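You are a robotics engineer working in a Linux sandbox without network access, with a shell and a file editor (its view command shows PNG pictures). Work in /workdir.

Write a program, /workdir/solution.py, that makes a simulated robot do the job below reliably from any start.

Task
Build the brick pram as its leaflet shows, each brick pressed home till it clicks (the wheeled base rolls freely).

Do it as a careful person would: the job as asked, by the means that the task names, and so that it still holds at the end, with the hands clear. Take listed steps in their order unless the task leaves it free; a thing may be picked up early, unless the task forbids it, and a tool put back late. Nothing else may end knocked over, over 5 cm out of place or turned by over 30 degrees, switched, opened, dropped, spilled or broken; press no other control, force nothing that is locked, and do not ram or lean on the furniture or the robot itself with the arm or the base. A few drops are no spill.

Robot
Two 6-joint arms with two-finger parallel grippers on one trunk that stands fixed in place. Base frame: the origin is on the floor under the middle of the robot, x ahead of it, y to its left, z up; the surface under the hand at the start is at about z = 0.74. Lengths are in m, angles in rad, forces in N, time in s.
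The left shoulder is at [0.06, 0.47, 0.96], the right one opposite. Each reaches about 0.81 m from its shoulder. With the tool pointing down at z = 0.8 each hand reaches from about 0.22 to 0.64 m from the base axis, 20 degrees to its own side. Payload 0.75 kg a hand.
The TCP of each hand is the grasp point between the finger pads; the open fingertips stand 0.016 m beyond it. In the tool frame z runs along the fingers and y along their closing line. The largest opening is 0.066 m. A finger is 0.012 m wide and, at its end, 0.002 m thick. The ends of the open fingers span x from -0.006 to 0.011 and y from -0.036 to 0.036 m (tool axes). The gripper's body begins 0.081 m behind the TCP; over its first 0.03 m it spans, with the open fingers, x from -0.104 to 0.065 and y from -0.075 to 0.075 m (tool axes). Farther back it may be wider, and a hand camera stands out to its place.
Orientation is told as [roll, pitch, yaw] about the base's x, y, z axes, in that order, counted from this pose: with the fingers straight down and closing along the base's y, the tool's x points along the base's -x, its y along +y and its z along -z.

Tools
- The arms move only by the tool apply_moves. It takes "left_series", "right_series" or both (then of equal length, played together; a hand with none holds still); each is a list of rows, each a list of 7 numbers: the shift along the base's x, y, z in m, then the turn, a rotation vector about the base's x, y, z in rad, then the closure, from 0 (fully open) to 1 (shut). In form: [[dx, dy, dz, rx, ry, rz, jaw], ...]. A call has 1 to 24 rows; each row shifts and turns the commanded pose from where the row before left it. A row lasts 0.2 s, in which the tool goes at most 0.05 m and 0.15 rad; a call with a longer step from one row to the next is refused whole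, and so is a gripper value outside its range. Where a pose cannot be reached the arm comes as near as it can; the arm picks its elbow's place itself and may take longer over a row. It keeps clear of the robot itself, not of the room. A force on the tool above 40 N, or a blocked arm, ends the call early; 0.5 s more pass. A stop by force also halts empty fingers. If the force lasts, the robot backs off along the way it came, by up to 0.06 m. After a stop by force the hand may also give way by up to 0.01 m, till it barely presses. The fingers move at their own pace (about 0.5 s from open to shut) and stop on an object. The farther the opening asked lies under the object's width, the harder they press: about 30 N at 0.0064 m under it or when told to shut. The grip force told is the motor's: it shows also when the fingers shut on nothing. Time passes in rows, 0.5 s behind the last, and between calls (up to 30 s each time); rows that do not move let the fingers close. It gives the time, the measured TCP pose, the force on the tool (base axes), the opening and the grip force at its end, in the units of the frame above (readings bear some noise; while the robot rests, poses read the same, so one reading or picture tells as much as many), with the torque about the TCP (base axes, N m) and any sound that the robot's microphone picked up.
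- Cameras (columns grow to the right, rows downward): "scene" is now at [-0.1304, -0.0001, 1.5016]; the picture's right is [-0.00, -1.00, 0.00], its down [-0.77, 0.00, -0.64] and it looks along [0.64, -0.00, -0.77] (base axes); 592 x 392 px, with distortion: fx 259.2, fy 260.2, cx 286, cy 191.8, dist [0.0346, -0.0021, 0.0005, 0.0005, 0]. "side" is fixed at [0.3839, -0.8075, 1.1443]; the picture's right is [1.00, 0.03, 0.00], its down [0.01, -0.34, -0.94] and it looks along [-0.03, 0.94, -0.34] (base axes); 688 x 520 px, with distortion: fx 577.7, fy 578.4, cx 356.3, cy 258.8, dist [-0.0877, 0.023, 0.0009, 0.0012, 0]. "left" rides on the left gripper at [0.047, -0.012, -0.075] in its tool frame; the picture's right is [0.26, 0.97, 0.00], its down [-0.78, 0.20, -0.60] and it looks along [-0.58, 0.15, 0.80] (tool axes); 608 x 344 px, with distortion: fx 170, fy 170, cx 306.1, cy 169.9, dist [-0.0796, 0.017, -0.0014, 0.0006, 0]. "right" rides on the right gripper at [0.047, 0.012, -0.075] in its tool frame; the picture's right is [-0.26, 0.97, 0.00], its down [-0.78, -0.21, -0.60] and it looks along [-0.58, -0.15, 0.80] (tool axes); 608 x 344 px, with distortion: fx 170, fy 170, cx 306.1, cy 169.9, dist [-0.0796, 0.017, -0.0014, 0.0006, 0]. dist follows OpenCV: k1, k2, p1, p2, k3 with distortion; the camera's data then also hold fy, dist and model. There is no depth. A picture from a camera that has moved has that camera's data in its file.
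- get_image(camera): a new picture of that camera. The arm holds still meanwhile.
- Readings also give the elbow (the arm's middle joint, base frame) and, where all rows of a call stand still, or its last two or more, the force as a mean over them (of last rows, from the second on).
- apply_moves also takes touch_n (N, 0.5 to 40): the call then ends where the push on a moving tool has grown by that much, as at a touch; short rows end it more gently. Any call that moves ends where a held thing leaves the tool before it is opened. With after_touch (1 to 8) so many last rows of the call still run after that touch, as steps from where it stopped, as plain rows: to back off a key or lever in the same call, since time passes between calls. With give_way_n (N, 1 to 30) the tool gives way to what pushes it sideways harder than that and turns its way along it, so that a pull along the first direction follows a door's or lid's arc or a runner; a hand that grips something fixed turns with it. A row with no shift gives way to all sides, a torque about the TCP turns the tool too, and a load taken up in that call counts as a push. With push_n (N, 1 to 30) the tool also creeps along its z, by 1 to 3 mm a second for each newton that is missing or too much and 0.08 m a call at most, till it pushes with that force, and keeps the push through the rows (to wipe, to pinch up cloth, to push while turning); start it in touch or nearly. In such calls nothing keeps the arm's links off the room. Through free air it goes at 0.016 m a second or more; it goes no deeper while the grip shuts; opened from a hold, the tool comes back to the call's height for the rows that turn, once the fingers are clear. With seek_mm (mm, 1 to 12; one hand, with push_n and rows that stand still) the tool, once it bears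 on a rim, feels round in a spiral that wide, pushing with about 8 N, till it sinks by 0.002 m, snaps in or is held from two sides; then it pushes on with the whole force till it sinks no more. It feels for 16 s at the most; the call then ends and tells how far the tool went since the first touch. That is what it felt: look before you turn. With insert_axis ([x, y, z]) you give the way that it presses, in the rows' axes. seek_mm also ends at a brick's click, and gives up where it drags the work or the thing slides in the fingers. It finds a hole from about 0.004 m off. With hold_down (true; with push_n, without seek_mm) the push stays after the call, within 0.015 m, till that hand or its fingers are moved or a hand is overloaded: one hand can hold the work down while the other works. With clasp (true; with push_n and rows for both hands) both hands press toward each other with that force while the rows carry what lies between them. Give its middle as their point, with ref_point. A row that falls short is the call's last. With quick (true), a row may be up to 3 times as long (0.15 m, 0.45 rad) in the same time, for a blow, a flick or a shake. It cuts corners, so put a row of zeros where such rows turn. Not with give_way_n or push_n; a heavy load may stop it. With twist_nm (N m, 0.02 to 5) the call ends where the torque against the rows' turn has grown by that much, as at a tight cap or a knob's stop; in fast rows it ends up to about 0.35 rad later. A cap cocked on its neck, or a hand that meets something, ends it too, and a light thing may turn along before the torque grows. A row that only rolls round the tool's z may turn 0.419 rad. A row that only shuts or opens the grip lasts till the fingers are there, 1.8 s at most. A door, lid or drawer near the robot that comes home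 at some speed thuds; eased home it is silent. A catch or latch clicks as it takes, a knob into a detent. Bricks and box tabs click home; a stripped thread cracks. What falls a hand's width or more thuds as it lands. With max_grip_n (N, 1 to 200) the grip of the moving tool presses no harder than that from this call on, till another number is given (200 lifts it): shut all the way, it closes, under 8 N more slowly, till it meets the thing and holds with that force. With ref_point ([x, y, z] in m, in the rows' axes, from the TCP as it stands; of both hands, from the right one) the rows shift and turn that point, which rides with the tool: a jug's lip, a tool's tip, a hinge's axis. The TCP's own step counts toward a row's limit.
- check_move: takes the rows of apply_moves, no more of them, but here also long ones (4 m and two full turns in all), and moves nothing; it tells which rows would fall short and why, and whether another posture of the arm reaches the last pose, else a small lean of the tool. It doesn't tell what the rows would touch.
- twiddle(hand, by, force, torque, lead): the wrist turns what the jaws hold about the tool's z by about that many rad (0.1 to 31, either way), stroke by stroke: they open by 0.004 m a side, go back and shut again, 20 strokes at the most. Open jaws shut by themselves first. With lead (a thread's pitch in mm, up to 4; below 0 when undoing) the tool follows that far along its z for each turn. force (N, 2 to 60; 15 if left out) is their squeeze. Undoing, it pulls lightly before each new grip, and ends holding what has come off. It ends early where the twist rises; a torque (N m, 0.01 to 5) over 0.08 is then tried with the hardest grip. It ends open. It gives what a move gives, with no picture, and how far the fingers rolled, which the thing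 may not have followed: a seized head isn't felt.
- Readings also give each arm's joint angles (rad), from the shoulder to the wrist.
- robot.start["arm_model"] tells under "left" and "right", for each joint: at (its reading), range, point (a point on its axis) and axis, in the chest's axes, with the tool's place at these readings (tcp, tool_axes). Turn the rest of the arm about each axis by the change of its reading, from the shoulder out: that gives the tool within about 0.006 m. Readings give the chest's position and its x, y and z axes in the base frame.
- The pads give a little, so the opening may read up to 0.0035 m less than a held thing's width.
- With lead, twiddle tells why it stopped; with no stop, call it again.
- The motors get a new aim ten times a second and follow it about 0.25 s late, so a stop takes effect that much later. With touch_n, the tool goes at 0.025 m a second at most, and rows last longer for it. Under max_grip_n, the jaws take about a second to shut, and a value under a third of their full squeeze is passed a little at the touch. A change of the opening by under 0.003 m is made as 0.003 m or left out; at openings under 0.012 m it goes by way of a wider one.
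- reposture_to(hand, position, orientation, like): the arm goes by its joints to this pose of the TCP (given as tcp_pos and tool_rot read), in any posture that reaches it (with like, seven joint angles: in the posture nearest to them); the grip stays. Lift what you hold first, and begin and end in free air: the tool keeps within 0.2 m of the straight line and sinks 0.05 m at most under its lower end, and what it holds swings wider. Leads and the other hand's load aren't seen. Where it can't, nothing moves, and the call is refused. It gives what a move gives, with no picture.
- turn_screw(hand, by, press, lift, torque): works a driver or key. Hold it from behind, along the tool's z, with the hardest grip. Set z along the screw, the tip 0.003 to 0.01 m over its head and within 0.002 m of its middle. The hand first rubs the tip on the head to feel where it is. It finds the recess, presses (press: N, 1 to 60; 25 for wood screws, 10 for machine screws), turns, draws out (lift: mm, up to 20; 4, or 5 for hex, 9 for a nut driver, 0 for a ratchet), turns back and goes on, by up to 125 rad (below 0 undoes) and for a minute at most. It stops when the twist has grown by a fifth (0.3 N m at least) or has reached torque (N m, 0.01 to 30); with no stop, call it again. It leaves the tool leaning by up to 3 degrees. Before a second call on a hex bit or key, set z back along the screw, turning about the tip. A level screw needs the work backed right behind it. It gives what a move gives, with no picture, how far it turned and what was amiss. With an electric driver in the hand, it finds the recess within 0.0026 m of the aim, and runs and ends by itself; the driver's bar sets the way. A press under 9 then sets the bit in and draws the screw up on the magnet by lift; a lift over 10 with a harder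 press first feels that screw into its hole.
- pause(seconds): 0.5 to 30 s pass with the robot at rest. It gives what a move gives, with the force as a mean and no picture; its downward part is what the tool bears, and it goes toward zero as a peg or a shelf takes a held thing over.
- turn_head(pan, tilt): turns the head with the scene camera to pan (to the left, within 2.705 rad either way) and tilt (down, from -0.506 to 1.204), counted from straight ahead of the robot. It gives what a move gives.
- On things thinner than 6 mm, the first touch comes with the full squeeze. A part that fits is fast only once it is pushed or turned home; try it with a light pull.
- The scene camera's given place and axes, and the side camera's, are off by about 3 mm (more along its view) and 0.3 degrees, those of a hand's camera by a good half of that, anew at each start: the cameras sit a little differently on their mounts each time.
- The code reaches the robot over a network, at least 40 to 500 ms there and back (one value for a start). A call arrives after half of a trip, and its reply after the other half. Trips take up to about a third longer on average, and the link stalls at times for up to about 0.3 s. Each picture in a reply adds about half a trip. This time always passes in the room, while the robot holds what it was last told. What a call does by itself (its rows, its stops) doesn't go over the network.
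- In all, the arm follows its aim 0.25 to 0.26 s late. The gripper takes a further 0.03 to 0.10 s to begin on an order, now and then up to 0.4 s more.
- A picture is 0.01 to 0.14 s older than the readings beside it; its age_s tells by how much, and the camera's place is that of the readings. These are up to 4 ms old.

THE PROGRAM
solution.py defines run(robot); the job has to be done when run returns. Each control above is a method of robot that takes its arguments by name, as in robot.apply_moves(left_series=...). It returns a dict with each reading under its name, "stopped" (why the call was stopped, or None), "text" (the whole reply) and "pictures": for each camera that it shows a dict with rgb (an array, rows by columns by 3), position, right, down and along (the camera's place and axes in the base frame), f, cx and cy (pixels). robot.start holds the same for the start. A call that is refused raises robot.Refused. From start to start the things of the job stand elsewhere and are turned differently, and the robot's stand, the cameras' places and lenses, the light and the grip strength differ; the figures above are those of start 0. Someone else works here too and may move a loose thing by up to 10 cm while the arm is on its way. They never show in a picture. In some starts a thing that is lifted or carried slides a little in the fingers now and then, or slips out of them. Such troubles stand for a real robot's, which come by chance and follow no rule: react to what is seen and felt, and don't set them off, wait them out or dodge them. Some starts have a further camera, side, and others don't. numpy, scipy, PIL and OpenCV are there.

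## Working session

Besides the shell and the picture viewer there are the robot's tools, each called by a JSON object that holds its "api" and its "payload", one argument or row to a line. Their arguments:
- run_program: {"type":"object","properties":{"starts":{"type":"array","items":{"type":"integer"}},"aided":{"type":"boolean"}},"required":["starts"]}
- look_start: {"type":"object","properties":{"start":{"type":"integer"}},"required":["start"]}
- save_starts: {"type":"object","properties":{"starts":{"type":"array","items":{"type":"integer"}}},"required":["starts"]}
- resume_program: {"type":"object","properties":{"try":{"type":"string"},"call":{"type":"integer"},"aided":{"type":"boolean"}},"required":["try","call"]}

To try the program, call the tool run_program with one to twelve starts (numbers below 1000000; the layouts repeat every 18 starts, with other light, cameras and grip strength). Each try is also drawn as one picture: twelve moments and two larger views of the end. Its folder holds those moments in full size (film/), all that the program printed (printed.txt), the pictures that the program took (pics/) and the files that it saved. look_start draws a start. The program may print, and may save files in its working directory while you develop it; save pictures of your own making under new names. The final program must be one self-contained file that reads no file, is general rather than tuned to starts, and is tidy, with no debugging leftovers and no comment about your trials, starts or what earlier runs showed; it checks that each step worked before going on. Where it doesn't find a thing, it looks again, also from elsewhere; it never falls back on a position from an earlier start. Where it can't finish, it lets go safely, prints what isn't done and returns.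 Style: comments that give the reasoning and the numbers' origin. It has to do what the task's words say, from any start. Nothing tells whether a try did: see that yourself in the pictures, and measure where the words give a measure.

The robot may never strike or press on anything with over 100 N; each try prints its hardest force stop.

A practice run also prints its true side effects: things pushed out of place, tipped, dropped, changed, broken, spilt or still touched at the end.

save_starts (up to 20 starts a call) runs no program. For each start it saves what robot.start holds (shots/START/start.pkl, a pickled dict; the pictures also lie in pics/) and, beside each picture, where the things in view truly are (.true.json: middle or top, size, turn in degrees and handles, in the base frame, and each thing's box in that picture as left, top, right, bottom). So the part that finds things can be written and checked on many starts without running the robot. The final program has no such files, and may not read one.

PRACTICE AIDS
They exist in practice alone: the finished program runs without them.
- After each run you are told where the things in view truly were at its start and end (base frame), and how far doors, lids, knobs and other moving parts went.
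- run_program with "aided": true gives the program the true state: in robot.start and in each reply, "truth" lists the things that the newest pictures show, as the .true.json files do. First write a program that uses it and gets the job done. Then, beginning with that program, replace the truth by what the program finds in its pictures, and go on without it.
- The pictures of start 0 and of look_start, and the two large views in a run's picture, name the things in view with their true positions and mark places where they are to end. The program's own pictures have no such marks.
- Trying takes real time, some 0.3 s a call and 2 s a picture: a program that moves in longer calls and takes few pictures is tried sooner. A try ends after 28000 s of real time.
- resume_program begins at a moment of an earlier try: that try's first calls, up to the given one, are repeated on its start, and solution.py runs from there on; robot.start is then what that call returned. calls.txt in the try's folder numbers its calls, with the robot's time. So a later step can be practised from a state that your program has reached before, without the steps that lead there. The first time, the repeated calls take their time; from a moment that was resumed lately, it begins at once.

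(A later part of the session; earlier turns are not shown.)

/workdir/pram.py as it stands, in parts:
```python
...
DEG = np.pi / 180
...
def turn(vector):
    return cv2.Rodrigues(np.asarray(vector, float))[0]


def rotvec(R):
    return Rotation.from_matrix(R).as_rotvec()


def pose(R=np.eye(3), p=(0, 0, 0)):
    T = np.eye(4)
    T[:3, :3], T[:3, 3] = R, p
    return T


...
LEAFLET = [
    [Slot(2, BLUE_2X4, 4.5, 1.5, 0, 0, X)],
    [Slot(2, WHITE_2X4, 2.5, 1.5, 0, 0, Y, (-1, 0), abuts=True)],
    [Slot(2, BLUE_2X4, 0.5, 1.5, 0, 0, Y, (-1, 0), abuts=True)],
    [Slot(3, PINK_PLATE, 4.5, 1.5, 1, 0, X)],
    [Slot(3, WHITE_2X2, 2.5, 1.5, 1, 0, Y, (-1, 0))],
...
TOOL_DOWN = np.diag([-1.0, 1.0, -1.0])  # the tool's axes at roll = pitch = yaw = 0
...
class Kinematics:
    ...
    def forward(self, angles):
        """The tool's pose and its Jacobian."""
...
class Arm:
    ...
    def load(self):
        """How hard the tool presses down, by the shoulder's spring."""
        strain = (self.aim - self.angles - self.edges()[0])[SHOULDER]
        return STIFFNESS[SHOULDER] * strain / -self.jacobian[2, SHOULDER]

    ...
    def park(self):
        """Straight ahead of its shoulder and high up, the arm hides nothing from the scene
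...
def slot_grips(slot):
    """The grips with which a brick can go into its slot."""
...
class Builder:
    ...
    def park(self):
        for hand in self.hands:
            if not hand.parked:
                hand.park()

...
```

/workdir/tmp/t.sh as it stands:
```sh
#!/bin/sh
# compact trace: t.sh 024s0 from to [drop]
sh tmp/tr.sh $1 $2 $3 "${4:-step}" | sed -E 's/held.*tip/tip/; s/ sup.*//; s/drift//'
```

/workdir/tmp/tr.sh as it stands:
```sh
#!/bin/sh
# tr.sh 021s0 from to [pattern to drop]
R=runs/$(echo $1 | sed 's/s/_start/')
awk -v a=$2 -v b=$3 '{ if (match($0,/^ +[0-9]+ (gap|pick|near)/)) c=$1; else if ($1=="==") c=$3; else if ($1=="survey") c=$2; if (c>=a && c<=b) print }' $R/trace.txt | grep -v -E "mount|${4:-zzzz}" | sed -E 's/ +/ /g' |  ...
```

```bash
cd /workdir && cat src/g_plan.py
```

```text
# ---------------------------------------------------------------------------------------------
# Grips and plans
# ---------------------------------------------------------------------------------------------

# tool: the tool's pose in the thing's frame.  entry: how far the fingertips reach under its top.
Grip = namedtuple("Grip", "tool width opening entry tilt")
Plan = namedtuple("Plan", "cost hand item grip goal slot")

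# The hand leans about its closing line, with its camera on the high side.  That brings the wrist
# nearer to the shoulder and lets the camera look down on the studs.
TILTS = np.array([20, 28, 12, 35, 3, -8]) * DEG
# At these the camera, which looks across the fingers at 35 degrees, also sees a brick's side.
FLAT_TILTS = np.array([12, 3, -8, -18, -26]) * DEG
LONGEST_STRETCH = 0.583     # shoulder to wrist; the arm is straight at 0.606
PRAM_MARGIN = 0.07          # from the board's front edge to the pram's middle
WHEEL_MARGIN = 0.011        # no work is done on a pram with a wheel nearer to an edge than this


def make_grip(middle, closing, up, tilt, width, top, lowest):
    """The grip whose pads are on the vertical through middle, with the fingertips' low corner
    at the height lowest.  All in the thing's frame; heights run along up."""
    outward = np.cross(closing, -up)
    R = np.array([outward, closing, -up]).T @ turn(Y * tilt)
    corner = TIP_HALF_WIDTH * abs(np.sin(tilt))
    tip = middle + up * (lowest + corner - middle @ up)
    tip += outward * min(top - lowest, 10 * MM) / 2 * np.tan(tilt)
    return Grip(pose(R, tip - R @ TIP), width, min(FULL_OPENING, width + 12 * MM), top - lowest,
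                tilt)


def slot_grips(slot):
    """The grips with which a brick can go into its slot."""
    kind, closing = slot.kind, slot.pose[:3, :3].T @ slot.closing
    # Pads that close along y let the pram tip about them, so they stay inside its axles.
    x = slot.pose[0, 3]
    inward = (np.clip(x, -26 * MM, 26 * MM) - x) * slot.closing[1]
    # The fingertips must end above the studs beneath, or at least above the bricks beneath.
    lowest = 1.8 * MM if kind.height == PLATE else STUD_HEIGHT + 2.5 * MM
    grips = [make_grip(slot.pose[0, :3] * inward, side * closing, Z, tilt,
                       2 * np.abs(closing) @ half_size(kind), kind.height, lowest)
             for side in (1, -1) for tilt in (FLAT_TILTS if slot.slim else TILTS)]
    # Fingers that leant toward the neighbour would come down on its ends.
    return [grip for grip in grips if not slot.abuts or (slot.pose @ grip.tool)[0, 2] > 0]


def seesaw_presses(slot):
    """One finger stands on the handle and the other 2 mm over the hood, as the brick goes home.
    The pram tips only till the hood meets that finger, and as the axle is near the handle, that
    gets four fifths of the push.  A second hand on the hood would keep the pram from rolling,
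    and a push of 1 N along it pries the handle off."""
    handle = slot.pose[:3, 3] + Z * (slot.kind.height + STUD_HEIGHT)
    hood = HOOD_STUD + Z * 2 * MM
    middle, closing = (handle + hood) / 2, unit(handle - hood)
    up, opening = np.cross(closing, Y), np.linalg.norm(handle - hood) - TIP_THICKNESS
    return [make_grip(middle, side * closing, up, tilt, 0, middle @ up, middle @ up)
            ._replace(width=opening, opening=opening) for side in (1, -1) for tilt in FLAT_TILTS]


def top_presses(slot):
    """The ways to set the fingertips on a brick in its slot, in the pram's frame.  The low corner
    of the shut fingers bears, toward the pram's middle: between the studs, or on the rim of a
    round brick's stud."""
    if slot.tips_pram:
        return seesaw_presses(slot)
    top, inward, presses = slot.pose[2, 3] + slot.kind.height, 2 * MM, []
    if slot.overhangs:
        top, inward = top + STUD_HEIGHT, (STUD_RADIUS + STUD_BORE) / 2
    for side, tilt in itertools.product((1, -1), FLAT_TILTS if slot.overhangs else TILTS):
        closing = side * slot.closing
        middle = slot.pose[:3, 3] + np.cross(Z, closing) * TIP_HALF_WIDTH * np.sign(tilt)
        middle[0] -= np.sign(slot.pose[0, 3]) * inward
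        presses.append(make_grip(middle, closing, Z, tilt, 0, top, top))
    return presses


def resting_axis(kind, T):
    """Which way is up in the frame of a brick that lies at T."""
    up = T[2, :3]
    if kind.form == "round" and abs(up[2]) < 0.7:
        return unit(up * (1, 1, 0))
    return np.sign(up) * (np.abs(up) == np.abs(up).max())


def loose_grips(kind, T, tilts):
    """The grips on the middle of a brick, however it lies."""
    half, up = half_size(kind), resting_axis(kind, T)
    middle, reach = Z * half[2], np.abs(up) @ half
    axes = [(axis, 2 * axis @ half) for axis in ((Y,) if kind.form == "slope" else (X, Y))]
    if kind.form == "round":
        axes = [(same[:3, 0], 2 * ROUND_RADIUS) for same in symmetries(kind)[:6]]
        if not up[2]:
            axes, reach = [(np.cross(up, Z), 2 * ROUND_RADIUS)], ROUND_RADIUS
    lowest = middle @ up + max(-4.5 * MM, 1.8 * MM - reach)
    return [make_grip(middle, side * axis, up, tilt, width, middle @ up + reach, lowest)
            for axis, width in axes if abs(axis @ up) < 0.1 for side in (1, -1) for tilt in tilts]


def pram_grips(built):
    """The grips across the highest part that is as wide as the pram."""
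    tops = [(slot.pose[2, 3] + BRICK, slot.pose[0, 3]) for slot in built
            if slot.kind.across == 2 and slot.kind.along == 4]
    top, x = max(tops + [(0, 0)], key=lambda at: (round(at[0] / MM), -abs(at[1])))
    return [make_grip(X * np.clip(x, -26 * MM, 26 * MM), side * Y, Z, tilt * DEG,
                      2 * half_size(BASE)[1], top, top - 10 * MM)
            for side in (1, -1) for tilt in (20, 10, 30, 0, 36, 42)]


class Planner:
    def __init__(self, table, hands):
        self.table, self.hands = table, hands
        self.failures = []      # (hand, kind, grip) of plans that did not work out

    def is_clear(self, grip, T, ignore=None, margin=3 * MM):
        """Whether the open gripper gets down to a thing at T without touching anything else."""
        points = apply(T @ grip.tool, gripper_points(grip.opening))
        points = np.vstack([points + Z * height for height in (0, 12 * MM)])
        if points[:, 2].min() < TABLE_Z or \
                ((points[:, 0] < REACH_NEAR) & (points[:, 2] < PLATFORM_Z)).any():
            return False
        things = [(item.shape, item.pose) for item in self.table.items if item is not ignore]
        if ignore is not self.table.pram:
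            things.append((self.table.pram, self.table.pram_pose))
        for shape, at in things:
            near = points[(np.linalg.norm(points - at[:3, 3], axis=1) < 0.11)
                          & (points[:, 2] < apply(at, shape.corners())[:, 2].max() + 0.01)]
            if len(near) and shape.distance(apply(inverse(at), near)).min() < margin:
                return False
        return True

    def is_free(self, shape, T, ignore, margin):
        """Whether the shape can stand at T, on the board and apart from everything else."""
        corners = apply(T, shape.corners())
        outline = cv2.convexHull(np.float32(corners[:, :2]))[:, 0]
        if min(self.table.inside_board(corner) for corner in outline) < 12 * MM:
            return False
        others = [apply(item.pose, item.shape.corners())
                  for item in self.table.items if item is not ignore]
        if ignore is not self.table.pram:
            others.append(apply(self.table.pram_pose, self.table.pram.corners()))
        for other in others:
            theirs = cv2.convexHull(np.float32(other[:, :2]))[:, 0]
            for polygon, points in ((outline, theirs), (theirs, outline)):
                if any(cv2.pointPolygonTest(polygon, point.tolist(), True) > -margin
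                       for point in points):
                    return False
        return True

    def _cost(self, hand, kind, grip, start, goal):
        """Lower is better; None if the arm is too short."""
        stretches = [hand.stretch(moved(T @ grip.tool, Z * 0.015)) for T in (start, goal)]
        if max(stretches) > LONGEST_STRETCH:
            return None
        repeats = sum(1 + 2 * np.allclose(grip.tool, old.tool, atol=0.01)
                      for who, what, old in self.failures if who is hand and what == kind)
        return (5 * max(0, stretches[0] - 0.55) + 10 * max(0, stretches[1] - 0.54)
                + 0.4 * abs(abs(grip.tilt) - TILTS[0]) + 0.2 * (grip.tilt < 0) + 0.05 * repeats
                + 0.3 * np.linalg.norm(goal[:3, 3] - start[:3, 3])
                + 0.005 * (3 - np.trace(start[:3, :3].T @ goal[:3, :3])))

    @staticmethod
    def _has_room(hand, T):
        """Whether the hand can be at T and above it and be corrected there: with roll to spare,
        and with the wrist bent, as a straight one cannot turn the hand sideways."""
        solutions = [hand.kinematics.solve(hand.as_read(moved(T, Z * z))) for z in (0, 0.05)]
        return all(angles is not None and abs(angles[5]) < 2.75 and angles[4] > 0.25
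                   for angles in solutions)

    def _first_sound(self, plans, start=None):
        """The cheapest of the plans that passes the slower checks.  start: the thing's pose, if
        it is not the item's."""
        for plan in sorted((plan for plan in plans if plan.cost is not None),
                           key=lambda plan: plan.cost):
            at = plan.item.pose if start is None else start
            if (self.is_clear(plan.grip, at, plan.item)
                    and (plan.slot or self.is_clear(plan.grip, plan.goal, plan.item))
                    and all(self._has_room(plan.hand, T @ plan.grip.tool)
                            for T in (at, plan.goal))):
                return plan
        return None

    def direct(self, slots, items, start=None):
        """A plan to take one of the upright items straight to one of the slots."""
        plans = []
        for slot, item in itertools.product(slots, items):
            at = item.pose if start is None else start
            for hand, grip, same in itertools.product(self.hands, slot_grips(slot),
                                                      symmetries(slot.kind)):
                grip = grip._replace(tool=same @ grip.tool)
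                goal = self.table.pram_pose @ slot.pose @ inverse(same)
                plans.append(Plan(self._cost(hand, item.kind, grip, at, goal), hand, item, grip,
                                  goal, slot))
        return self._first_sound(plans, start)

    def free_spots(self, item, near):
        """The free places on the board for an item, the nearest first."""
        (x0, y0), (x1, y1) = self.table.board.min(0), self.table.board.max(0)
        spots = [np.array([x, y, BOARD_Z]) for x in np.arange(x0 + 0.045, x1 - 0.04, 0.04)
                 for y in np.arange(y0 + 0.045, y1 - 0.04, 0.04)]
        spots.sort(key=lambda spot: np.linalg.norm(spot - near[:3, 3]))
        return (spot for spot in spots if self.is_free(item.shape, pose(p=spot), item, 0.025))

    @staticmethod
    def set_on(item, R, spot):
        """The pose of an item that is turned by R, with its middle over a spot that it touches."""
        T = pose(R, spot - R[:, 2] * item.kind.height / 2)
        return moved(T, Z * (spot[2] - apply(T, item.shape.corners())[:, 2].min()))

    def shift(self, item, helps):
        """A plan to put a brick that is hemmed in, turned badly or out of reach elsewhere, at a
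        pose that helps."""
        grips = loose_grips(item.kind, item.pose, TILTS)
        level = turn(np.cross(item.pose[:3, :3] @ resting_axis(item.kind, item.pose), Z))
        for spot in self.free_spots(item, item.pose):
            plans = []
            for yaw in np.arange(-135, 181, 45) * DEG:
                goal = self.set_on(item, turn(Z * yaw) @ level @ item.pose[:3, :3], spot)
                if self.is_free(item.shape, goal, item, 0.02) and helps(goal):
                    plans += [Plan(self._cost(hand, item.kind, grip, item.pose, goal), hand, item,
                                   grip, goal, None) for hand in self.hands for grip in grips]
            plan = self._first_sound(plans)
            if plan:
                return plan
        return None

    def stand_up(self, item, start):
        """A plan to give a fallen brick a quarter turn toward upright: the hand takes it leaning
        one way and puts it down leaning the other way.  The gripper's body allows 40 degrees each
        way; the brick drops the rest by itself."""
        grips = [grip for grip in loose_grips(item.kind, start, np.array([40, -40]) * DEG)
                 if (start[:3, :3] @ turn(grip.tool[:3, 1] * -2 * grip.tilt))[2, 2]
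                 > start[2, 2] + 0.5 and self.is_clear(grip, start, item)]
        for spot in itertools.islice(self.free_spots(item, start), 12 if grips else 0):
            plans = []
            for grip, hand, yaw in itertools.product(grips, self.hands, range(-150, 181, 30)):
                R = turn(Z * yaw * DEG) @ start[:3, :3] @ turn(grip.tool[:3, 1] * -2 * grip.tilt)
                goal = self.set_on(item, R, spot)
                if self.is_free(item.shape, goal, item, 0.02):
                    plans.append(Plan(self._cost(hand, item.kind, grip, start, goal), hand, item,
                                      grip, goal, None))
            plan = self._first_sound(plans, start)
            if plan:
                return plan
        return None

    def pram_move(self, gain):
        """A plan to bring the pram to where both arms reach it best.  None if it stands safely
        and would not come nearer by gain."""
        table = self.table

        def farthest(T):
            return max(np.linalg.norm((T[:3, 3] - hand.kinematics.points[SHOULDER])[:2])
                       for hand in self.hands)

        front = max(table.board[:, 0].min() + PRAM_MARGIN, 0.33)   # hands stay off the platform
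        goals = sorted((pose(p=(front + x, y, BOARD_Z + DECK_HEIGHT))
                        for x in np.arange(0, 0.16, 0.015) for y in np.arange(-0.15, 0.16, 0.015)),
                       key=farthest)
        T = table.pram_pose
        safe = table.wheel_margin() > 2 * WHEEL_MARGIN and T[0, 0] > np.cos(20 * DEG)
        for goal in goals:
            if safe and farthest(T) < max(0.56, farthest(goal) + gain):
                return None
            if self.is_free(table.pram, goal, table.pram, 0.03):
                plan = self._first_sound(
                    [Plan(self._cost(hand, BASE, grip, T, goal), hand, table.pram, grip, goal, None)
                     for hand in self.hands for grip in pram_grips(table.built)], T)
                if plan:
                    return plan
        return None

    def review(self, slot):
        """A plan to press from above on the brick in a slot."""
        T = self.table.pram_pose
        return self._first_sound([Plan(self._cost(hand, BASE, grip, T, T), hand, self.table.pram,
                                       grip, T, slot)
                                  for hand in self.hands for grip in top_presses(slot)], T)

    def next_plan(self):
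        """What to do next, or None if the next brick isn't seen or can't be had."""
        table = self.table
        if table.doubtful and table.rider is None:
            return self.review(table.doubtful) or self.pram_move(0.01)
        slots = next(filter(None, ([slot for slot in line if slot not in table.built]
                                   for line in LEAFLET)))
        items = [item for item in table.items if item.kind == slots[0].kind]
        if table.doubtful:
            slots = [table.doubtful]
            items = [Item(slots[0].kind, table.pram_pose @ table.rider, True, riding=True)]
        # Once it carries bricks, the pram is moved only if it has got well out of place.
        plan = None if table.doubtful else self.pram_move(0.07 if table.built else 0.02)
        plan = plan or self.direct(slots, [item for item in items if item.upright()])
        for item in items:
            if item.upright():
                plan = plan or self.shift(item, lambda T: self.direct(slots, [item], T))
            else:
                plan = plan or self.stand_up(item, item.pose) \
                    or self.shift(item, lambda T: self.stand_up(item, T))
        return plan or (self.pram_move(0.01) if items else None)
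```

```bash
cd /workdir && grep -h "out of reach" runs/0[23]*/trace.txt | sed -E 's/^ *!! [0-9]+ //; s/[0-9]+(\.[0-9]+)?/N/g' | sort | uniq -c | sort -rn | cut -c1-220 | head; grep -c "out of reach, app" runs/03*/trace.txt | grep -v ':0'; sed -n 1,60p src/d_survey.py
```

```text
      6 apply_moves ['left hand out of reach, approached as far as the arm can: row N (row N: the arm is stretched; short by N m and N rad)']
      5 apply_moves ["left hand out of reach, approached as far as the arm can: row N (row N: the arm would meet the robot's body; short by N m and N rad)"]
      5 >> Setback at the yellow round of step N: the next brick is not in view or out of reach.
      3 apply_moves ["right hand out of reach, approached as far as the arm can: row N (row N: the arm would meet the robot's body; short by N m and N rad)"]
      3 >> Setback at the blue NxN of step N: the next brick is not in view or out of reach.
      3 >> Setback at the blue NxN of step N: the brick is not in view or out of reach.
      2 apply_moves ['right hand out of reach, approached as far as the arm can: row N (row N: joint N at its end (N is at the shoulder); short by N m and N rad)']
      2 >> Setback at the yellow NxN of step N: the next brick is not in view or out of reach.
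      2 >> Setback at the pink NxN plate of step N: the next brick is not in view or out of reach.
      1 apply_moves ["right hand out of reach, approached as far as the arm can: row N (row N: the arm can't take that pose from this posture; short by N m and N rad)"]
runs/036_start11/trace.txt:3
runs/038_start22/trace.txt:1
runs/038_start25/trace.txt:2
runs/038_start31/trace.txt:11
# ---------------------------------------------------------------------------------------------
# The table as the scene camera sees it
# ---------------------------------------------------------------------------------------------

TABLE_Z = 0.74                  # as the task gives it
BOARD_Z = TABLE_Z + 9 * MM      # the board on which the set is laid out
# The part of the table that the arms reach, beyond the robot's own platform (x from, x to, y).
REACH_NEAR, REACH_FAR, REACH_WIDE = 0.19, 0.74, 0.70
PLATFORM_Z = 0.85
CLEAR_Z = BOARD_Z + 0.16        # with its TCP this high a hand passes over the finished pram


class Item:
    """A loose brick.  inspected: a hand camera has seen which one it is and how it lies.
    riding: it lies on the pram."""

    def __init__(self, kind, T, inspected=False, riding=False):
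        self.kind, self.pose, self.inspected, self.riding = kind, T, inspected, riding
        self.shape = SHAPES[kind]

    def middle(self):
        return apply(self.pose, Z * self.kind.height / 2)

    def upright(self):
        return self.pose[2, 2] > 0.9


class Table:
    def __init__(self):
        self.board = None               # its corners (x, y)
        self.built = []                 # the slots that are filled
        self.pram = pram_shape([])
        self.pram_pose = None
        self.items = []
        self.doubtful = None            # a slot whose brick may have been left on the pram
        self.rider = None               # that brick's pose on the pram, if it lies there loose
        self.phantoms = []              # items that a hand camera did not find

    def inside_board(self, point):
        """The point's distance from the board's edge; below 0 beside the board."""
        return cv2.pointPolygonTest(self.board, (float(point[0]), float(point[1])), True)

    def level(self, point):
        return BOARD_Z if self.inside_board(point) > 0 else TABLE_Z

    def wheel_margin(self):
        return min(self.inside_board(apply(self.pram_pose, WHEEL_AT * (i, j, 1)))
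                   for i in (-1, 1) for j in (-1.2, 1.2))

    def missing(self):
        return [slot for line in LEAFLET for slot in line if slot not in self.built]

    def fill(self, slot):
        print(f"Fitted the {slot}.")
        self.built.append(slot)
        self.pram = pram_shape(self.built)
        self.doubtful, self.phantoms = None, []

    def doubt_last(self):
        """Has the brick that was fitted last looked at again."""
```

View /workdir/runs/038_start31/film.png

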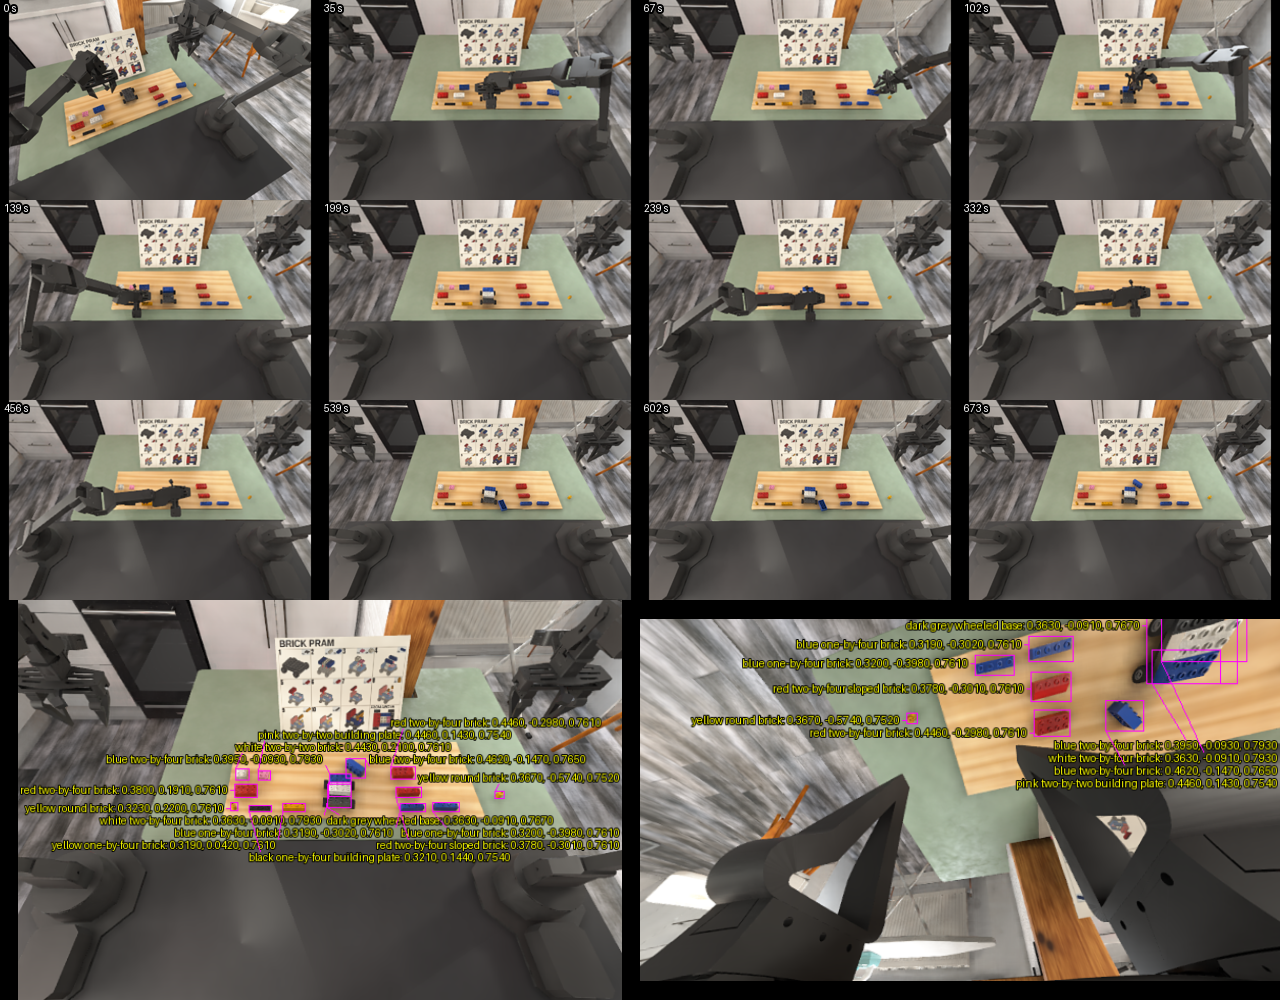

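```bash
cd /workdir && for r in 036_start11 038_start22 038_start25; do grep -E "out of reach, app|^==" runs/$r/trace.txt | grep -B1 "out of reach" | cut -c1-200; done; grep "out of reach, app" runs/038_start31/trace.txt | tail -6 | cut -c1-200;  sh tmp/t.sh 038s22 623 815 'step|urge' | cut -c1-150 
```

```text
== call 593 real 1157s: right blue 2x4 -> [32.  0.  0.] tilt 35 camside [0.8 0. ] stretch 569
     !! 609 apply_moves ["right hand out of reach, approached as far as the arm can: row 3 (row 3: the arm can't take that pose from this posture; short by 0.002 m and 0.07 rad)"]
     !! 612 apply_moves ['right hand out of reach, approached as far as the arm can: row 3 (row 3: joint 4 at its end (1 is at the shoulder); short by 0.002 m and 0.07 rad)']
     !! 613 apply_moves ['right hand out of reach, approached as far as the arm can: row 2 (row 2: joint 4 at its end (1 is at the shoulder); short by 0.01 m and 0.14 rad)']
== call 141 real 376s: right blue 2x4 -> [-32.   0.   0.] tilt 20 camside [ 0.9 -0. ] stretch 511
     !! 179 apply_moves ["right hand out of reach, approached as far as the arm can: row 4 (row 4: the arm would meet the robot's body; short by 0.003 m and 0.0 rad)"]
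== call 179 real 470s: right blue 2x4 -> [-32.   0.   0.] tilt 20 camside [0.9 0.1] stretch 470
     !! 228 apply_moves ["right hand out of reach, approached as far as the arm can: row 1 (row 1: the arm would meet the robot's body; short by 0.003 m and 0.0 rad)"]
     !! 230 apply_moves ["right hand out of reach, approached as far as the arm can: row 3 (row 3: the arm would meet the robot's body; short by 0.003 m and 0.0 rad)"]
     !! 440 apply_moves ['left hand out of reach, approached as far as the arm can: row 4 (row 4: the arm is stretched; short by 0.02 m and 0.035 rad)']
     !! 441 apply_moves ['left hand out of reach, approached as far as the arm can: row 2 (row 2: the arm is stretched; short by 0.015 m and 0.035 rad)']
     !! 442 apply_moves ['left hand out of reach, approached as far as the arm can: row 1 (row 1: the arm is stretched; short by 0.008 m and 0.0 rad)']
     !! 443 apply_moves ['left hand out of reach, approached as far as the arm can: row 1 (row 1: the arm is stretched; short by 0.008 m and 0.017 rad)']
     !! 449 apply_moves ['left hand out of reach, approached as far as the arm can: row 7 (row 7: the arm is stretched; short by 0.013 m and 0.017 rad)']
     !! 450 apply_moves ['left hand out of reach, approached as far as the arm can: row 1 (row 1: the arm is stretched; short by 0.022 m and 0.07 rad)']
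 survey 623 4/4 worst 6mm 2deg pram 4 -2 1deg
== call 623 real 1758s: right yellow round -> [ 40. -24. 38.4] tilt 12 camside [-0. 1.] stretch 530
 624 near entry 12.6 level True lean [ 0.964 2.878 -0.013] bias [ 3.745 -5.83 -0.559]
 627 pick -0.46 0.71 21.81 -1.02 0.44 -0.01 lean 2.5 1.2
 630 pick 0.64 -1.28 0.93 -0.67 0.45 0.15 lean 2.5 1.2
 635 gap -5.14 -1.51 63.69 -0.19 0.65 0.50 load 1.5 tip 0.0 -0.0 T 749/0 882/1
 637 gap 1.05 -1.03 17.53 0.02 -0.01 -0.15 load 0.4 tip -0.0 0.0 T 749/0 835/1
 639 gap -0.05 -0.86 9.80 -0.07 0.30 -0.03 load 0.8 tip 0.0 -0.0 T 749/0 828/1
 642 gap 0.81 -2.32 7.58 -0.86 0.29 0.09 load -21.6 tip -0.0 -0.0 T 749/0 826/1
 line_up -> True
 sink 5.1 swing 0.0
 644 gap 1.45 -2.26 5.66 -0.90 0.21 0.04 load 2.7 tip 0.0 0.1 T 749/0 824/1
 touch -> False
 647 gap 1.75 -2.00 8.03 -0.78 0.06 0.04 load -20.1 tip 0.0 0.1 T 749/0 826/1
 lift -> True
 651 gap 0.16 -2.42 8.08 -0.56 0.35 -0.06 load -10.3 tip 0.0 0.0 T 749/0 826/1
 line_up -> True
 sink 5.6 swing 0.0
 653 gap 0.09 -2.45 5.56 -0.57 0.53 -0.09 load 2.9 tip 0.0 0.0 T 749/0 824/1
 655 gap 0.11 -2.47 5.60 -0.69 0.64 0.02 load 2.6 tip 0.0 -0.0 T 749/0 824/1
 657 gap 0.10 -1.18 5.64 -0.86 0.57 0.15 load 2.2 tip 0.0 0.0 T 749/0 824/1
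 659 gap 0.01 0.39 3.49 -1.07 0.72 0.55 load 0.3 tip -0.0 0.1 T 749/0 822/1
 slide -> True
 push 3 read 5.6  0.2 0.1 -0.5
 661 gap -0.02 0.30 2.96 -1.25 0.60 0.51 load 2.7 tip -0.0 0.1 T 749/0 821/1
 push 5.5 read 8.2  -0.8 -0.2 -2.3
 663 gap -0.04 0.25 1.28 -1.19 0.49 0.48 load 4.3 tip 0.0 0.5 T 749/0 819/1
 press -> True
 !! 664 apply_moves ['heard: click']
 survey 670 4/4 worst 5mm 2deg pram 2 -2 -1deg; yellow round->yellow round d67 y0
== call 670 real 1892s: right wheeled base -> [ 40. -24. 38.4] tilt 12 camside [0. 1.] stretch 527
 672 near entry 0.0 level True lean [1.967 2.222 0.012] bias [ 3.868 -3.838 2.962]
 673 find_brick 0.01 0.23 1.40 -0.49 0.09 -0.00
 676 pick -0.32 -0.00 8.71 0.20 0.36 0.12 lean 2.1 2.0
 sink 4.0 swing 0.0
 push 4 read 12.2  0.2 0.2 -0.2
 push 6.5 read 10.4  0.1 0.2 -0.2
 push 8.5 read 12.5  -0.0 0.1 -0.2
 688 find_brick 0.05 0.16 1.60 -0.19 0.17 -0.00
 survey 692 3/3 worst 5mm 2deg pram 3 -2 -1deg
== call 692 real 1950s: left yellow round -> [40. 24. 38.4] tilt 12 camside [-0. -1.] stretch 522
 694 near entry 12.6 level True lean [0.898 1.824 0.019] bias [10.293 5.411 -0.218]
 697 pick 1.90 -0.36 19.47 -0.18 -0.09 -0.11 lean 0.5 1.8
 700 pick 0.31 0.32 -0.98 0.74 0.52 0.03 lean 0.5 1.8
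 705 gap 1.36 1.83 59.51 0.41 -0.16 -1.36 load 0.1 tip -0.0 0.0 T 749/0 880/2 819/0
 707 gap -0.96 1.25 15.10 0.07 0.71 0.02 load -1.8 tip -0.0 -0.0 T 749/0 836/2 819/0
 709 gap -0.20 0.16 7.63 0.13 0.31 0.02 load -1.7 tip -0.0 -0.0 T 749/0 828/2 819/0
 711 gap -0.21 2.86 6.85 0.83 0.32 -0.11 load -10.5 tip 0.0 -0.0 T 749/0 827/2 819/0
 line_up -> True
 sink 4.3 swing 0.0
 717 gap -0.83 2.66 2.90 0.78 0.38 -0.09 load 3.0 tip 0.0 0.2 T 749/0 824/2 819/0
 719 gap -0.45 2.80 3.81 1.51 -18.39 0.07 load 1.9 tip -0.1 19.1 T 745/19 819/3 811/19
 slide -> False
 722 gap -2.10 1.05 10.06 0.89 -18.65 -0.09 load -17.8 tip -0.1 19.1 T 749/0 825/2 819/0
 726 gap -2.16 -0.24 14.13 0.66 -18.85 -0.15 load -21.7 tip -0.1 19.1 T 749/0 829/2 819/0
 727 gap -2.14 -0.22 14.07 0.62 -18.89 -0.16 load -21.7 tip -0.1 19.1 T 749/0 830/2 819/0
 729 gap -2.36 -1.36 15.93 0.52 -19.01 -0.22 load -22.7 tip -0.1 19.1 T 749/0 831/2 819/0
 lift -> False
 sink 7.8 swing 0.0
 735 gap -31.22 -1.78 2.88 1.20 -0.21 -1.50 load 2.4 tip 0.0 0.6 T 749/0 823/3 819/0
 push 3 read 8.2  0.9 -0.2 -0.1
 737 gap -31.17 -2.02 2.87 1.14 -0.12 -1.52 load 2.3 tip 0.0 0.5 T 749/0 823/3 819/0
 push 5.5 read 10.1  1.2 -0.3 -0.1
 739 gap -31.18 -2.02 2.86 1.36 -0.10 -1.46 load 3.8 tip -0.0 0.5 T 749/0 823/3 819/0
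 press -> False
 survey 746 2/3 worst 5mm 2deg pram 6 -1 0deg
== call 746 real 2115s: left wheeled base -> [40. 24. 38.4] tilt 12 camside [ 0. -1.] stretch 540
 748 near entry 0.0 level True lean [0.974 2.25 0.017] bias [6.3 2.798 0.68 ]
 749 find_brick -21.95 -8.18 4.61 2.26 -0.39 18.42
 survey 753 2/3 worst 5mm 2deg pram 6 -1 0deg
== call 753 real 2132s: left yellow round -> [40. 24. 38.4] tilt 12 camside [ 0. -1.] stretch 538
 754 near entry 12.6 level False lean [0.881 2.129 0.016] bias [ 8.538 5.47 -0.334]
 757 pick -4.26 -0.32 29.17 3.91 -1.02 -0.34 lean 0.9 2.1
 762 pick 0.60 1.04 27.68 -1.49 0.97 -0.28 lean 0.9 2.1
 767 pick 0.12 0.06 29.75 0.89 -1.71 0.02 lean 0.9 2.1
 772 pick 0.20 -0.03 28.98 -0.60 -0.54 -0.28 lean 0.9 2.1
 777 pick -0.48 -0.32 29.28 0.52 -1.44 0.01 lean 0.9 2.1
 survey 784 2/3 worst 5mm 2deg pram 5 -1 -1deg
== call 784 real 2209s: left wheeled base -> [40. 24. 38.4] tilt 12 camside [ 0. -1.] stretch 543
 786 near entry 0.0 level True lean [0.881 2.129 0.016] bias [11.543 4.429 4.778]
 787 find_brick -22.74 -8.13 24.78 -177.20 -28.49 1.58
 survey 791 2/3 worst 5mm 2deg pram 5 -1 -1deg
== call 791 real 2226s: left yellow round -> None tilt 40 camside [-0.3 0.7] stretch 488
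 792 near entry 14.1 level False lean [0.933 2.021 0.018] bias [7.503 5.555 0.304]
 795 pick -2.77 -1.76 19.78 0.43 0.78 0.21 lean 0.9 2.0
 798 pick -2.27 -1.42 -2.51 -0.19 -0.57 0.10 lean 0.9 2.0
 801 pick 0.96 -0.48 0.26 0.29 -0.10 0.01 lean 0.9 2.0
 !! 803 apply_moves ['heard: pop']
```

```bash
cd /workdir && cat > solution.py <<'EOF'
import sys; sys.path.insert(0,'/workdir')
from pram import *
import pickle,re
def run(robot):
    B=Builder(robot); B.park(); out=[]
    h=B.hands[1]
    T0=h.kinematics.forward(h.aim)[0]
    for yaw in (0,90,-90):
      for tilt in (-26,0,12,20,28,35,42):
        for y in ((0.0,-0.3) if yaw==0 and tilt in(20,35) else (0.0 if yaw>=0 else -0.1,)):
          for z in (0.75,0.77,0.79,0.82):
            R=turn(Z*yaw*DEG)@turn(Y*-tilt*DEG)@TOOL_DOWN
            if yaw==0 and False: pass
            # camera side: tool x
            R=turn(Z*(yaw+180)*DEG)@TOOL_DOWN@turn(Y*tilt*DEG)
            rows=[];T=T0
            for G in (pose(R,(0.40,y,0.9)),pose(R,(0.40,y,z)),pose(R,(0.15,y,z))):
                rows.append([*(G[:3,3]-T[:3,3]).tolist(),*rotvec(G[:3,:3]@T[:3,:3].T).tolist(),0.3]);T=G
            try: r=robot.check_move(right_series=rows)['text']
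            except robot.Refused as e: r='REF '+str(e)
            out.append((yaw,tilt,y,z,R,r))
    pickle.dump(out,open('probe.pkl','wb')); print(out[5][-1])
EOF
python3 - <<'EOF'
import sys; sys.path.insert(0,'/workdir')
from pram import *
s=LEAFLET[2][0]; g=slot_grips(s)[0]; print((s.pose@g.tool).round(2)); print((turn(Z*np.pi)@TOOL_DOWN@turn(Y*20*DEG)).round(2))
EOF
```

```text
[[-0.99  0.    0.14 -0.02]
 [ 0.    1.    0.    0.  ]
 [-0.14  0.   -0.99  0.02]
 [ 0.    0.    0.    1.  ]]
[[ 0.94 -0.    0.34]
 [-0.   -1.   -0.  ]
 [ 0.34  0.   -0.94]]
```

{"api": "run_program", "payload": {
  "starts": [22],
  "aided": true
}}

```text
start 22: the program ran to its end; ended at 26 s after 96 calls; force stops 0; side effects: none; picture: runs/039_start22/film.png
truly, at the start (base frame, m): dark grey wheeled base middle [0.46, -0.03, 0.767], turned 0.0 degrees; blue two-by-four brick middle [0.353, -0.444, 0.752], turned -163.0 degrees; white two-by-four brick middle [0.377, 0.192, 0.761], turned 91.0 degrees; blue two-by-four brick middle [0.441, 0.162, 0.761], turned 93.0 degrees; white two-by-two brick middle [0.443, 0.31, 0.761], turned 94.0 degrees; pink two-by-two building plate middle [0.446, 0.243, 0.754], turned 86.0 degrees; blue one-by-four brick middle [0.315, -0.355, 0.761], turned -155.0 degrees; blue one-by-four brick middle [0.319, -0.202, 0.761], turned 91.0 degrees; red two-by-four brick middle [0.446, -0.198, 0.761], turned 91.0 degrees; red two-by-four brick middle [0.38, 0.291, 0.761], turned 91.0 degrees; red two-by-four sloped brick middle [0.378, -0.201, 0.761], turned 2.0 degrees; yellow round brick middle [0.323, 0.32, 0.761], turned -91.0 degrees; yellow round brick middle [0.417, -0.26, 0.761], turned -176.0 degrees; yellow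 one-by-four brick middle [0.319, 0.142, 0.761], turned 90.0 degrees; black one-by-four building plate middle [0.321, 0.244, 0.754], turned -92.0 degrees; toy wheel middle [0.427, -0.07, 0.763], turned to 0.0 degrees (shut 0.0, open 360.0)
truly, at the end (base frame, m): dark grey wheeled base middle [0.46, -0.03, 0.767], turned 0.0 degrees; blue two-by-four brick middle [0.353, -0.444, 0.752], turned -163.0 degrees; white two-by-four brick middle [0.377, 0.192, 0.761], turned 91.0 degrees; blue two-by-four brick middle [0.441, 0.162, 0.761], turned 93.0 degrees; white two-by-two brick middle [0.443, 0.31, 0.761], turned 94.0 degrees; pink two-by-two building plate middle [0.446, 0.243, 0.754], turned 86.0 degrees; blue one-by-four brick middle [0.315, -0.355, 0.761], turned -155.0 degrees; blue one-by-four brick middle [0.319, -0.202, 0.761], turned 91.0 degrees; red two-by-four brick middle [0.446, -0.198, 0.761], turned 91.0 degrees; red two-by-four brick middle [0.38, 0.291, 0.761], turned 91.0 degrees; red two-by-four sloped brick middle [0.378, -0.201, 0.761], turned 2.0 degrees; yellow round brick middle [0.323, 0.32, 0.761], turned -91.0 degrees; yellow round brick middle [0.417, -0.26, 0.761], turned -176.0 degrees; yellow one-by-four brick middle [0.319, 0.142, 0.761], turned 90.0 degrees; black one-by-four building plate middle [0.321, 0.244, 0.754], turned -92.0 degrees
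truly, parts that move: toy wheel turns from 0 (shut) to 360 (open) degrees: 0 at the start, 0 to 0 on the way, 0 at the end
right hand would fall short: row 3 (row 3: the arm would meet the robot's body; short by 0.056 m and 0.0 rad; no clear posture reaches the last pose from here)
```

```bash
cd /workdir && cat > tmp/tprobe.py <<'EOF'
import sys,pickle,re; sys.path.insert(0,'/workdir')
from pram import *
D={}
for yaw,tilt,y,z,R,r in pickle.load(open('runs/039_start22/probe.pkl','rb')):
    m=re.findall(r'row (\d): ([^;]*); short by ([\d.]+) m',r)
    D.setdefault((yaw,tilt,y),[]).append(' '.join('%s%s:%3d'%('' if a=='3' else 'r'+a,'B' if 'body' in b else '?',150+1000*float(c)) for a,b,c in m) or '  ok ')
for k,v in D.items(): print(k,v)
EOF
python3 tmp/tprobe.py; for s in 22:179 25:228 31:185; do python3 - $s <<'EOF'
import sys,pickle; sys.path.insert(0,'/workdir')
from pram import *
s,c=sys.argv[1].split(':'); L,=pickle.load(open(f'runs/038_start{s}/log.pkl','rb'))
e=[d for k,d in L if k=='look' and d['call']<=int(c)+1][-1]
print(s,e['read'][:3,3].round(3),e['read'][:3,2].round(2),np.degrees(np.arcsin(e['read'][0,2])).round(1),e['bias'].round(3))
EOF
done
```

```text
(0, -26, 0.0) ['r1?:196', 'r1?:196', 'r1?:196', 'r1?:196']
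(0, 0, 0.0) ['B:215', 'B:206', 'B:203', 'B:191']
(0, 12, 0.0) ['B:306', 'B:217', 'B:215', 'B:196']
(0, 20, 0.0) ['B:325', 'B:314', 'B:223', 'B:199']
(0, 20, -0.3) ['B:325', 'B:314', 'B:223', 'B:199']
(0, 28, 0.0) ['B:334', 'B:334', 'B:322', 'B:205']
(0, 35, 0.0) ['B:338', 'B:338', 'B:338', 'B:212']
(0, 35, -0.3) ['B:338', 'B:338', 'B:338', 'B:212']
(0, 42, 0.0) ['B:338', 'B:340', 'B:340', 'B:341']
(90, -26, 0.0) ['r1?:213', 'r1?:213', 'r1?:213', 'r1?:213']
(90, 0, 0.0) ['B:256', 'B:241', 'B:238', 'B:227']
(90, 12, 0.0) ['B:256', 'B:241', 'B:240', 'B:229']
(90, 20, 0.0) ['B:256', 'B:241', 'B:240', 'B:230']
(90, 28, 0.0) ['B:256', 'B:256', 'B:240', 'B:232']
(90, 35, 0.0) ['B:256', 'B:256', 'B:241', 'B:234']
(90, 42, 0.0) ['B:256', 'B:256', 'B:244', 'B:237']
(-90, -26, -0.1) ['B:256', 'B:255', 'B:241', 'B:232']
(-90, 0, -0.1) ['B:256', 'B:241', 'B:238', 'B:229']
(-90, 12, -0.1) ['B:256', 'B:241', 'B:240', 'B:229']
(-90, 20, -0.1) ['B:256', 'B:254', 'B:240', 'B:230']
(-90, 28, -0.1) ['B:256', 'B:256', 'B:240', 'B:232']
(-90, 35, -0.1) ['r2?:167', 'B:256', 'B:241', 'B:234']
(-90, 42, -0.1) ['r1?:163', 'r1?:163', 'r1?:163', 'r1?:163']
22 [0.313 0.001 0.806] [ 0.36 -0.03 -0.93] 20.8 [ 0.003 -0.004 -0.003]
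25 [ 0.294 -0.029  0.799] [ 0.28 -0.01 -0.96] 16.5 [-0.007  0.012  0.002]
31 [ 0.332 -0.071  0.8  ] [ 0.51  0.   -0.86] 30.8 [-0.003 -0.006  0.004]
```

```bash
cd /workdir && sh tmp/t.sh 038s27 297 470 'step|urge|pick|line_up -> True' | sed -E 's/ tip.*//' | cut -c1-100 | head -120
```

```text
 survey 297 9/9 worst 5mm 6deg pram -7 1 1deg
== call 297 real 772s: right blue 1x4 -> [ 16. -24. 19.2] tilt -26 camside [ 0. -0.9] stretch 549
 299 near entry 12.6 level True lean [ 2.067 0.352 -0.006] bias [ 0.285 -5.165 4.68 ]
 sink 6.4 swing 0.0
 315 gap -1.09 2.48 46.53 1.20 -1.30 2.96 load 0.9
 317 gap 2.20 -6.92 27.60 -0.12 -0.06 -0.29 load 0.6
 320 gap 1.03 -2.28 33.50 0.29 -1.05 0.27 load -8.8
 322 gap 1.73 -4.75 7.98 0.25 -0.17 -0.38 load -0.8
 324 gap 0.77 -3.55 8.99 0.11 -0.15 -0.16 load -20.4
 328 gap 0.84 -3.22 7.64 0.72 0.62 -0.44 load -9.6
 sink 5.5 swing 0.0
 333 gap 0.71 -3.77 3.90 0.28 0.15 -0.04 load 3.3
 335 gap 0.62 -3.44 3.90 0.52 0.10 0.08 load 3.3
 337 gap 0.64 -3.44 3.89 0.40 0.17 0.14 load 3.1
 339 gap 0.79 -1.51 3.86 0.38 0.06 -0.01 load 2.9
 341 gap 0.81 -1.39 3.83 0.25 0.01 0.02 load 2.9
 343 gap 0.99 -0.49 3.97 0.26 0.62 1.62 load 3.0
 345 gap 1.04 -0.39 3.87 0.23 0.54 1.54 load 2.6
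 slide -> True
 push 8.0 read 11.3  0.2 -0.2 -0.1
 347 gap 1.04 -0.51 3.85 0.15 0.42 1.73 load 8.1
 push 12.4 read 15.0  0.3 -0.3 -0.1
 349 gap 1.00 -0.57 3.78 0.17 0.23 1.81 load 12.4
 push 16.8 read 20.1  -0.3 -0.3 -0.2
 351 gap 1.00 -0.57 3.81 0.15 0.26 1.83 load 16.8
 push 21.200000000000003 read 23.9  -1.6 -0.4 -0.2
 353 gap 1.05 -0.56 3.78 0.21 0.28 1.91 load 22.6
 push 25.6 read 30.6  -0.6 -0.3 -0.1
 355 gap 1.05 -0.56 3.75 0.21 0.31 2.04 load 26.9
 push 30.0 read 33.7  -1.4 -0.5 -0.3
 357 gap 1.02 -0.67 3.84 0.23 0.35 2.10 load 31.6
 press -> False
 360 gap 3.52 -0.02 7.54 0.26 0.26 2.37 load -19.7
 lift -> True
 365 gap 0.07 -3.27 7.12 1.59 0.51 -0.13 load -0.3
 sink 5.2 swing 0.0
 370 gap -0.23 -3.79 3.91 1.48 0.15 0.34 load 2.9
 372 gap -0.27 -3.58 3.92 1.48 0.18 0.44 load 2.6
 374 gap -0.26 -3.45 3.92 1.43 0.09 0.39 load 2.3
 376 gap -0.14 -1.88 3.82 1.25 0.02 0.14 load 2.2
 378 gap -0.09 -1.00 3.84 1.22 0.09 0.67 load 2.6
 380 gap -0.05 -0.73 3.94 1.29 0.33 1.00 load 2.5
 382 gap -0.01 -0.40 3.81 1.07 0.56 1.49 load 2.4
 slide -> True
 push 8.0 read 10.2  -0.3 0.4 -0.0
 384 gap -0.05 -0.42 3.81 1.11 0.65 1.50 load 7.7
 push 12.4 read 15.8  0.1 0.3 -0.1
 386 gap -0.10 -0.57 3.81 1.14 0.87 1.44 load 11.3
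 push 16.8 read 21.2  -0.6 0.4 -0.3
 388 gap -0.09 -0.53 3.77 1.14 0.98 1.52 load 15.6
 push 21.200000000000003 read 21.2  -2.1 0.5 -0.4
 390 gap -0.05 -0.42 3.64 0.99 1.35 1.63 load 20.1
 push 25.6 read 29.9  -1.3 0.4 -0.5
 392 gap -0.10 -0.45 3.67 1.30 1.26 1.49 load 24.7
 push 30.0 read 36.6  -1.2 0.4 -0.5
 394 gap -0.15 -0.51 3.75 1.63 1.15 1.24 load 30.2
 press -> False
 397 gap -0.13 -0.30 4.83 3.18 1.46 1.40 load -20.0
 400 gap 0.72 0.55 9.71 1.34 1.02 3.17 load -21.2
 lift -> True
 403 gap -0.58 -3.63 6.26 1.49 0.45 -0.25 load -0.2
 405 gap -0.35 -2.83 7.41 1.66 0.56 -0.65 load -9.9
 409 gap 0.51 -2.01 6.34 1.71 0.62 0.22 load -10.6
 sink 4.4 swing 0.0
 414 gap 1.22 -2.67 3.88 1.37 0.24 0.56 load 2.8
 touch -> False
 417 gap 2.65 -1.68 6.21 1.43 0.07 0.16 load -21.1
 lift -> True
 422 gap 1.24 -2.97 8.06 0.85 0.29 -0.12 load -19.9
 427 gap 2.95 -0.79 10.81 1.23 0.08 -0.29 load -9.4
 431 gap 0.25 -2.68 7.69 1.46 -0.02 -0.19 load -9.3
 sink 5.8 swing 0.0
 437 gap 0.17 -3.28 3.81 1.10 0.33 0.41 load 3.8
 439 gap 0.11 -3.31 3.91 0.91 0.51 0.60 load 3.4
 441 gap 0.30 -1.80 3.72 1.50 -0.05 -0.20 load 3.5
 443 gap 0.31 -1.24 3.74 1.48 0.01 -0.09 load 3.1
 445 gap 0.36 -1.14 3.70 1.20 0.06 -0.19 load 3.5
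 447 gap 0.29 -1.09 3.84 1.14 0.07 0.13 load 3.5
 slide -> True
 push 8.0 read 12.7  0.1 -0.1 -0.1
 449 gap 0.34 -1.01 3.76 1.25 0.18 0.30 load 7.6
 push 12.4 read 17.2  1.2 -0.1 -0.2
 451 gap 0.33 -1.05 3.73 1.27 0.22 0.15 load 11.2
 push 16.8 read 19.8  1.7 -0.3 -0.2
 453 gap 0.35 -1.11 3.69 1.26 0.16 -0.06 load 15.5
 push 21.200000000000003 read 24.7  1.6 -0.3 -0.3
 455 gap 0.35 -1.17 3.70 1.29 0.14 -0.01 load 19.9
 push 25.6 read 32.9  1.5 -0.2 -0.4
 457 gap 0.33 -1.16 3.69 1.36 0.15 -0.02 load 24.4
 push 30.0 read 33.9  1.0 -0.3 -0.4
 459 gap 0.34 -1.20 3.66 1.33 0.09 -0.06 load 29.4
 press -> False
 461 gap 1.37 -0.33 6.77 1.57 -0.11 1.37 load -18.2
 lift -> True
 464 gap -0.42 -3.54 7.78 1.41 0.50 0.44 load -9.4
 467 gap 0.62 -1.79 6.43 1.22 0.54 -0.40 load -1.3
 sink 4.5 swing 0.0
```

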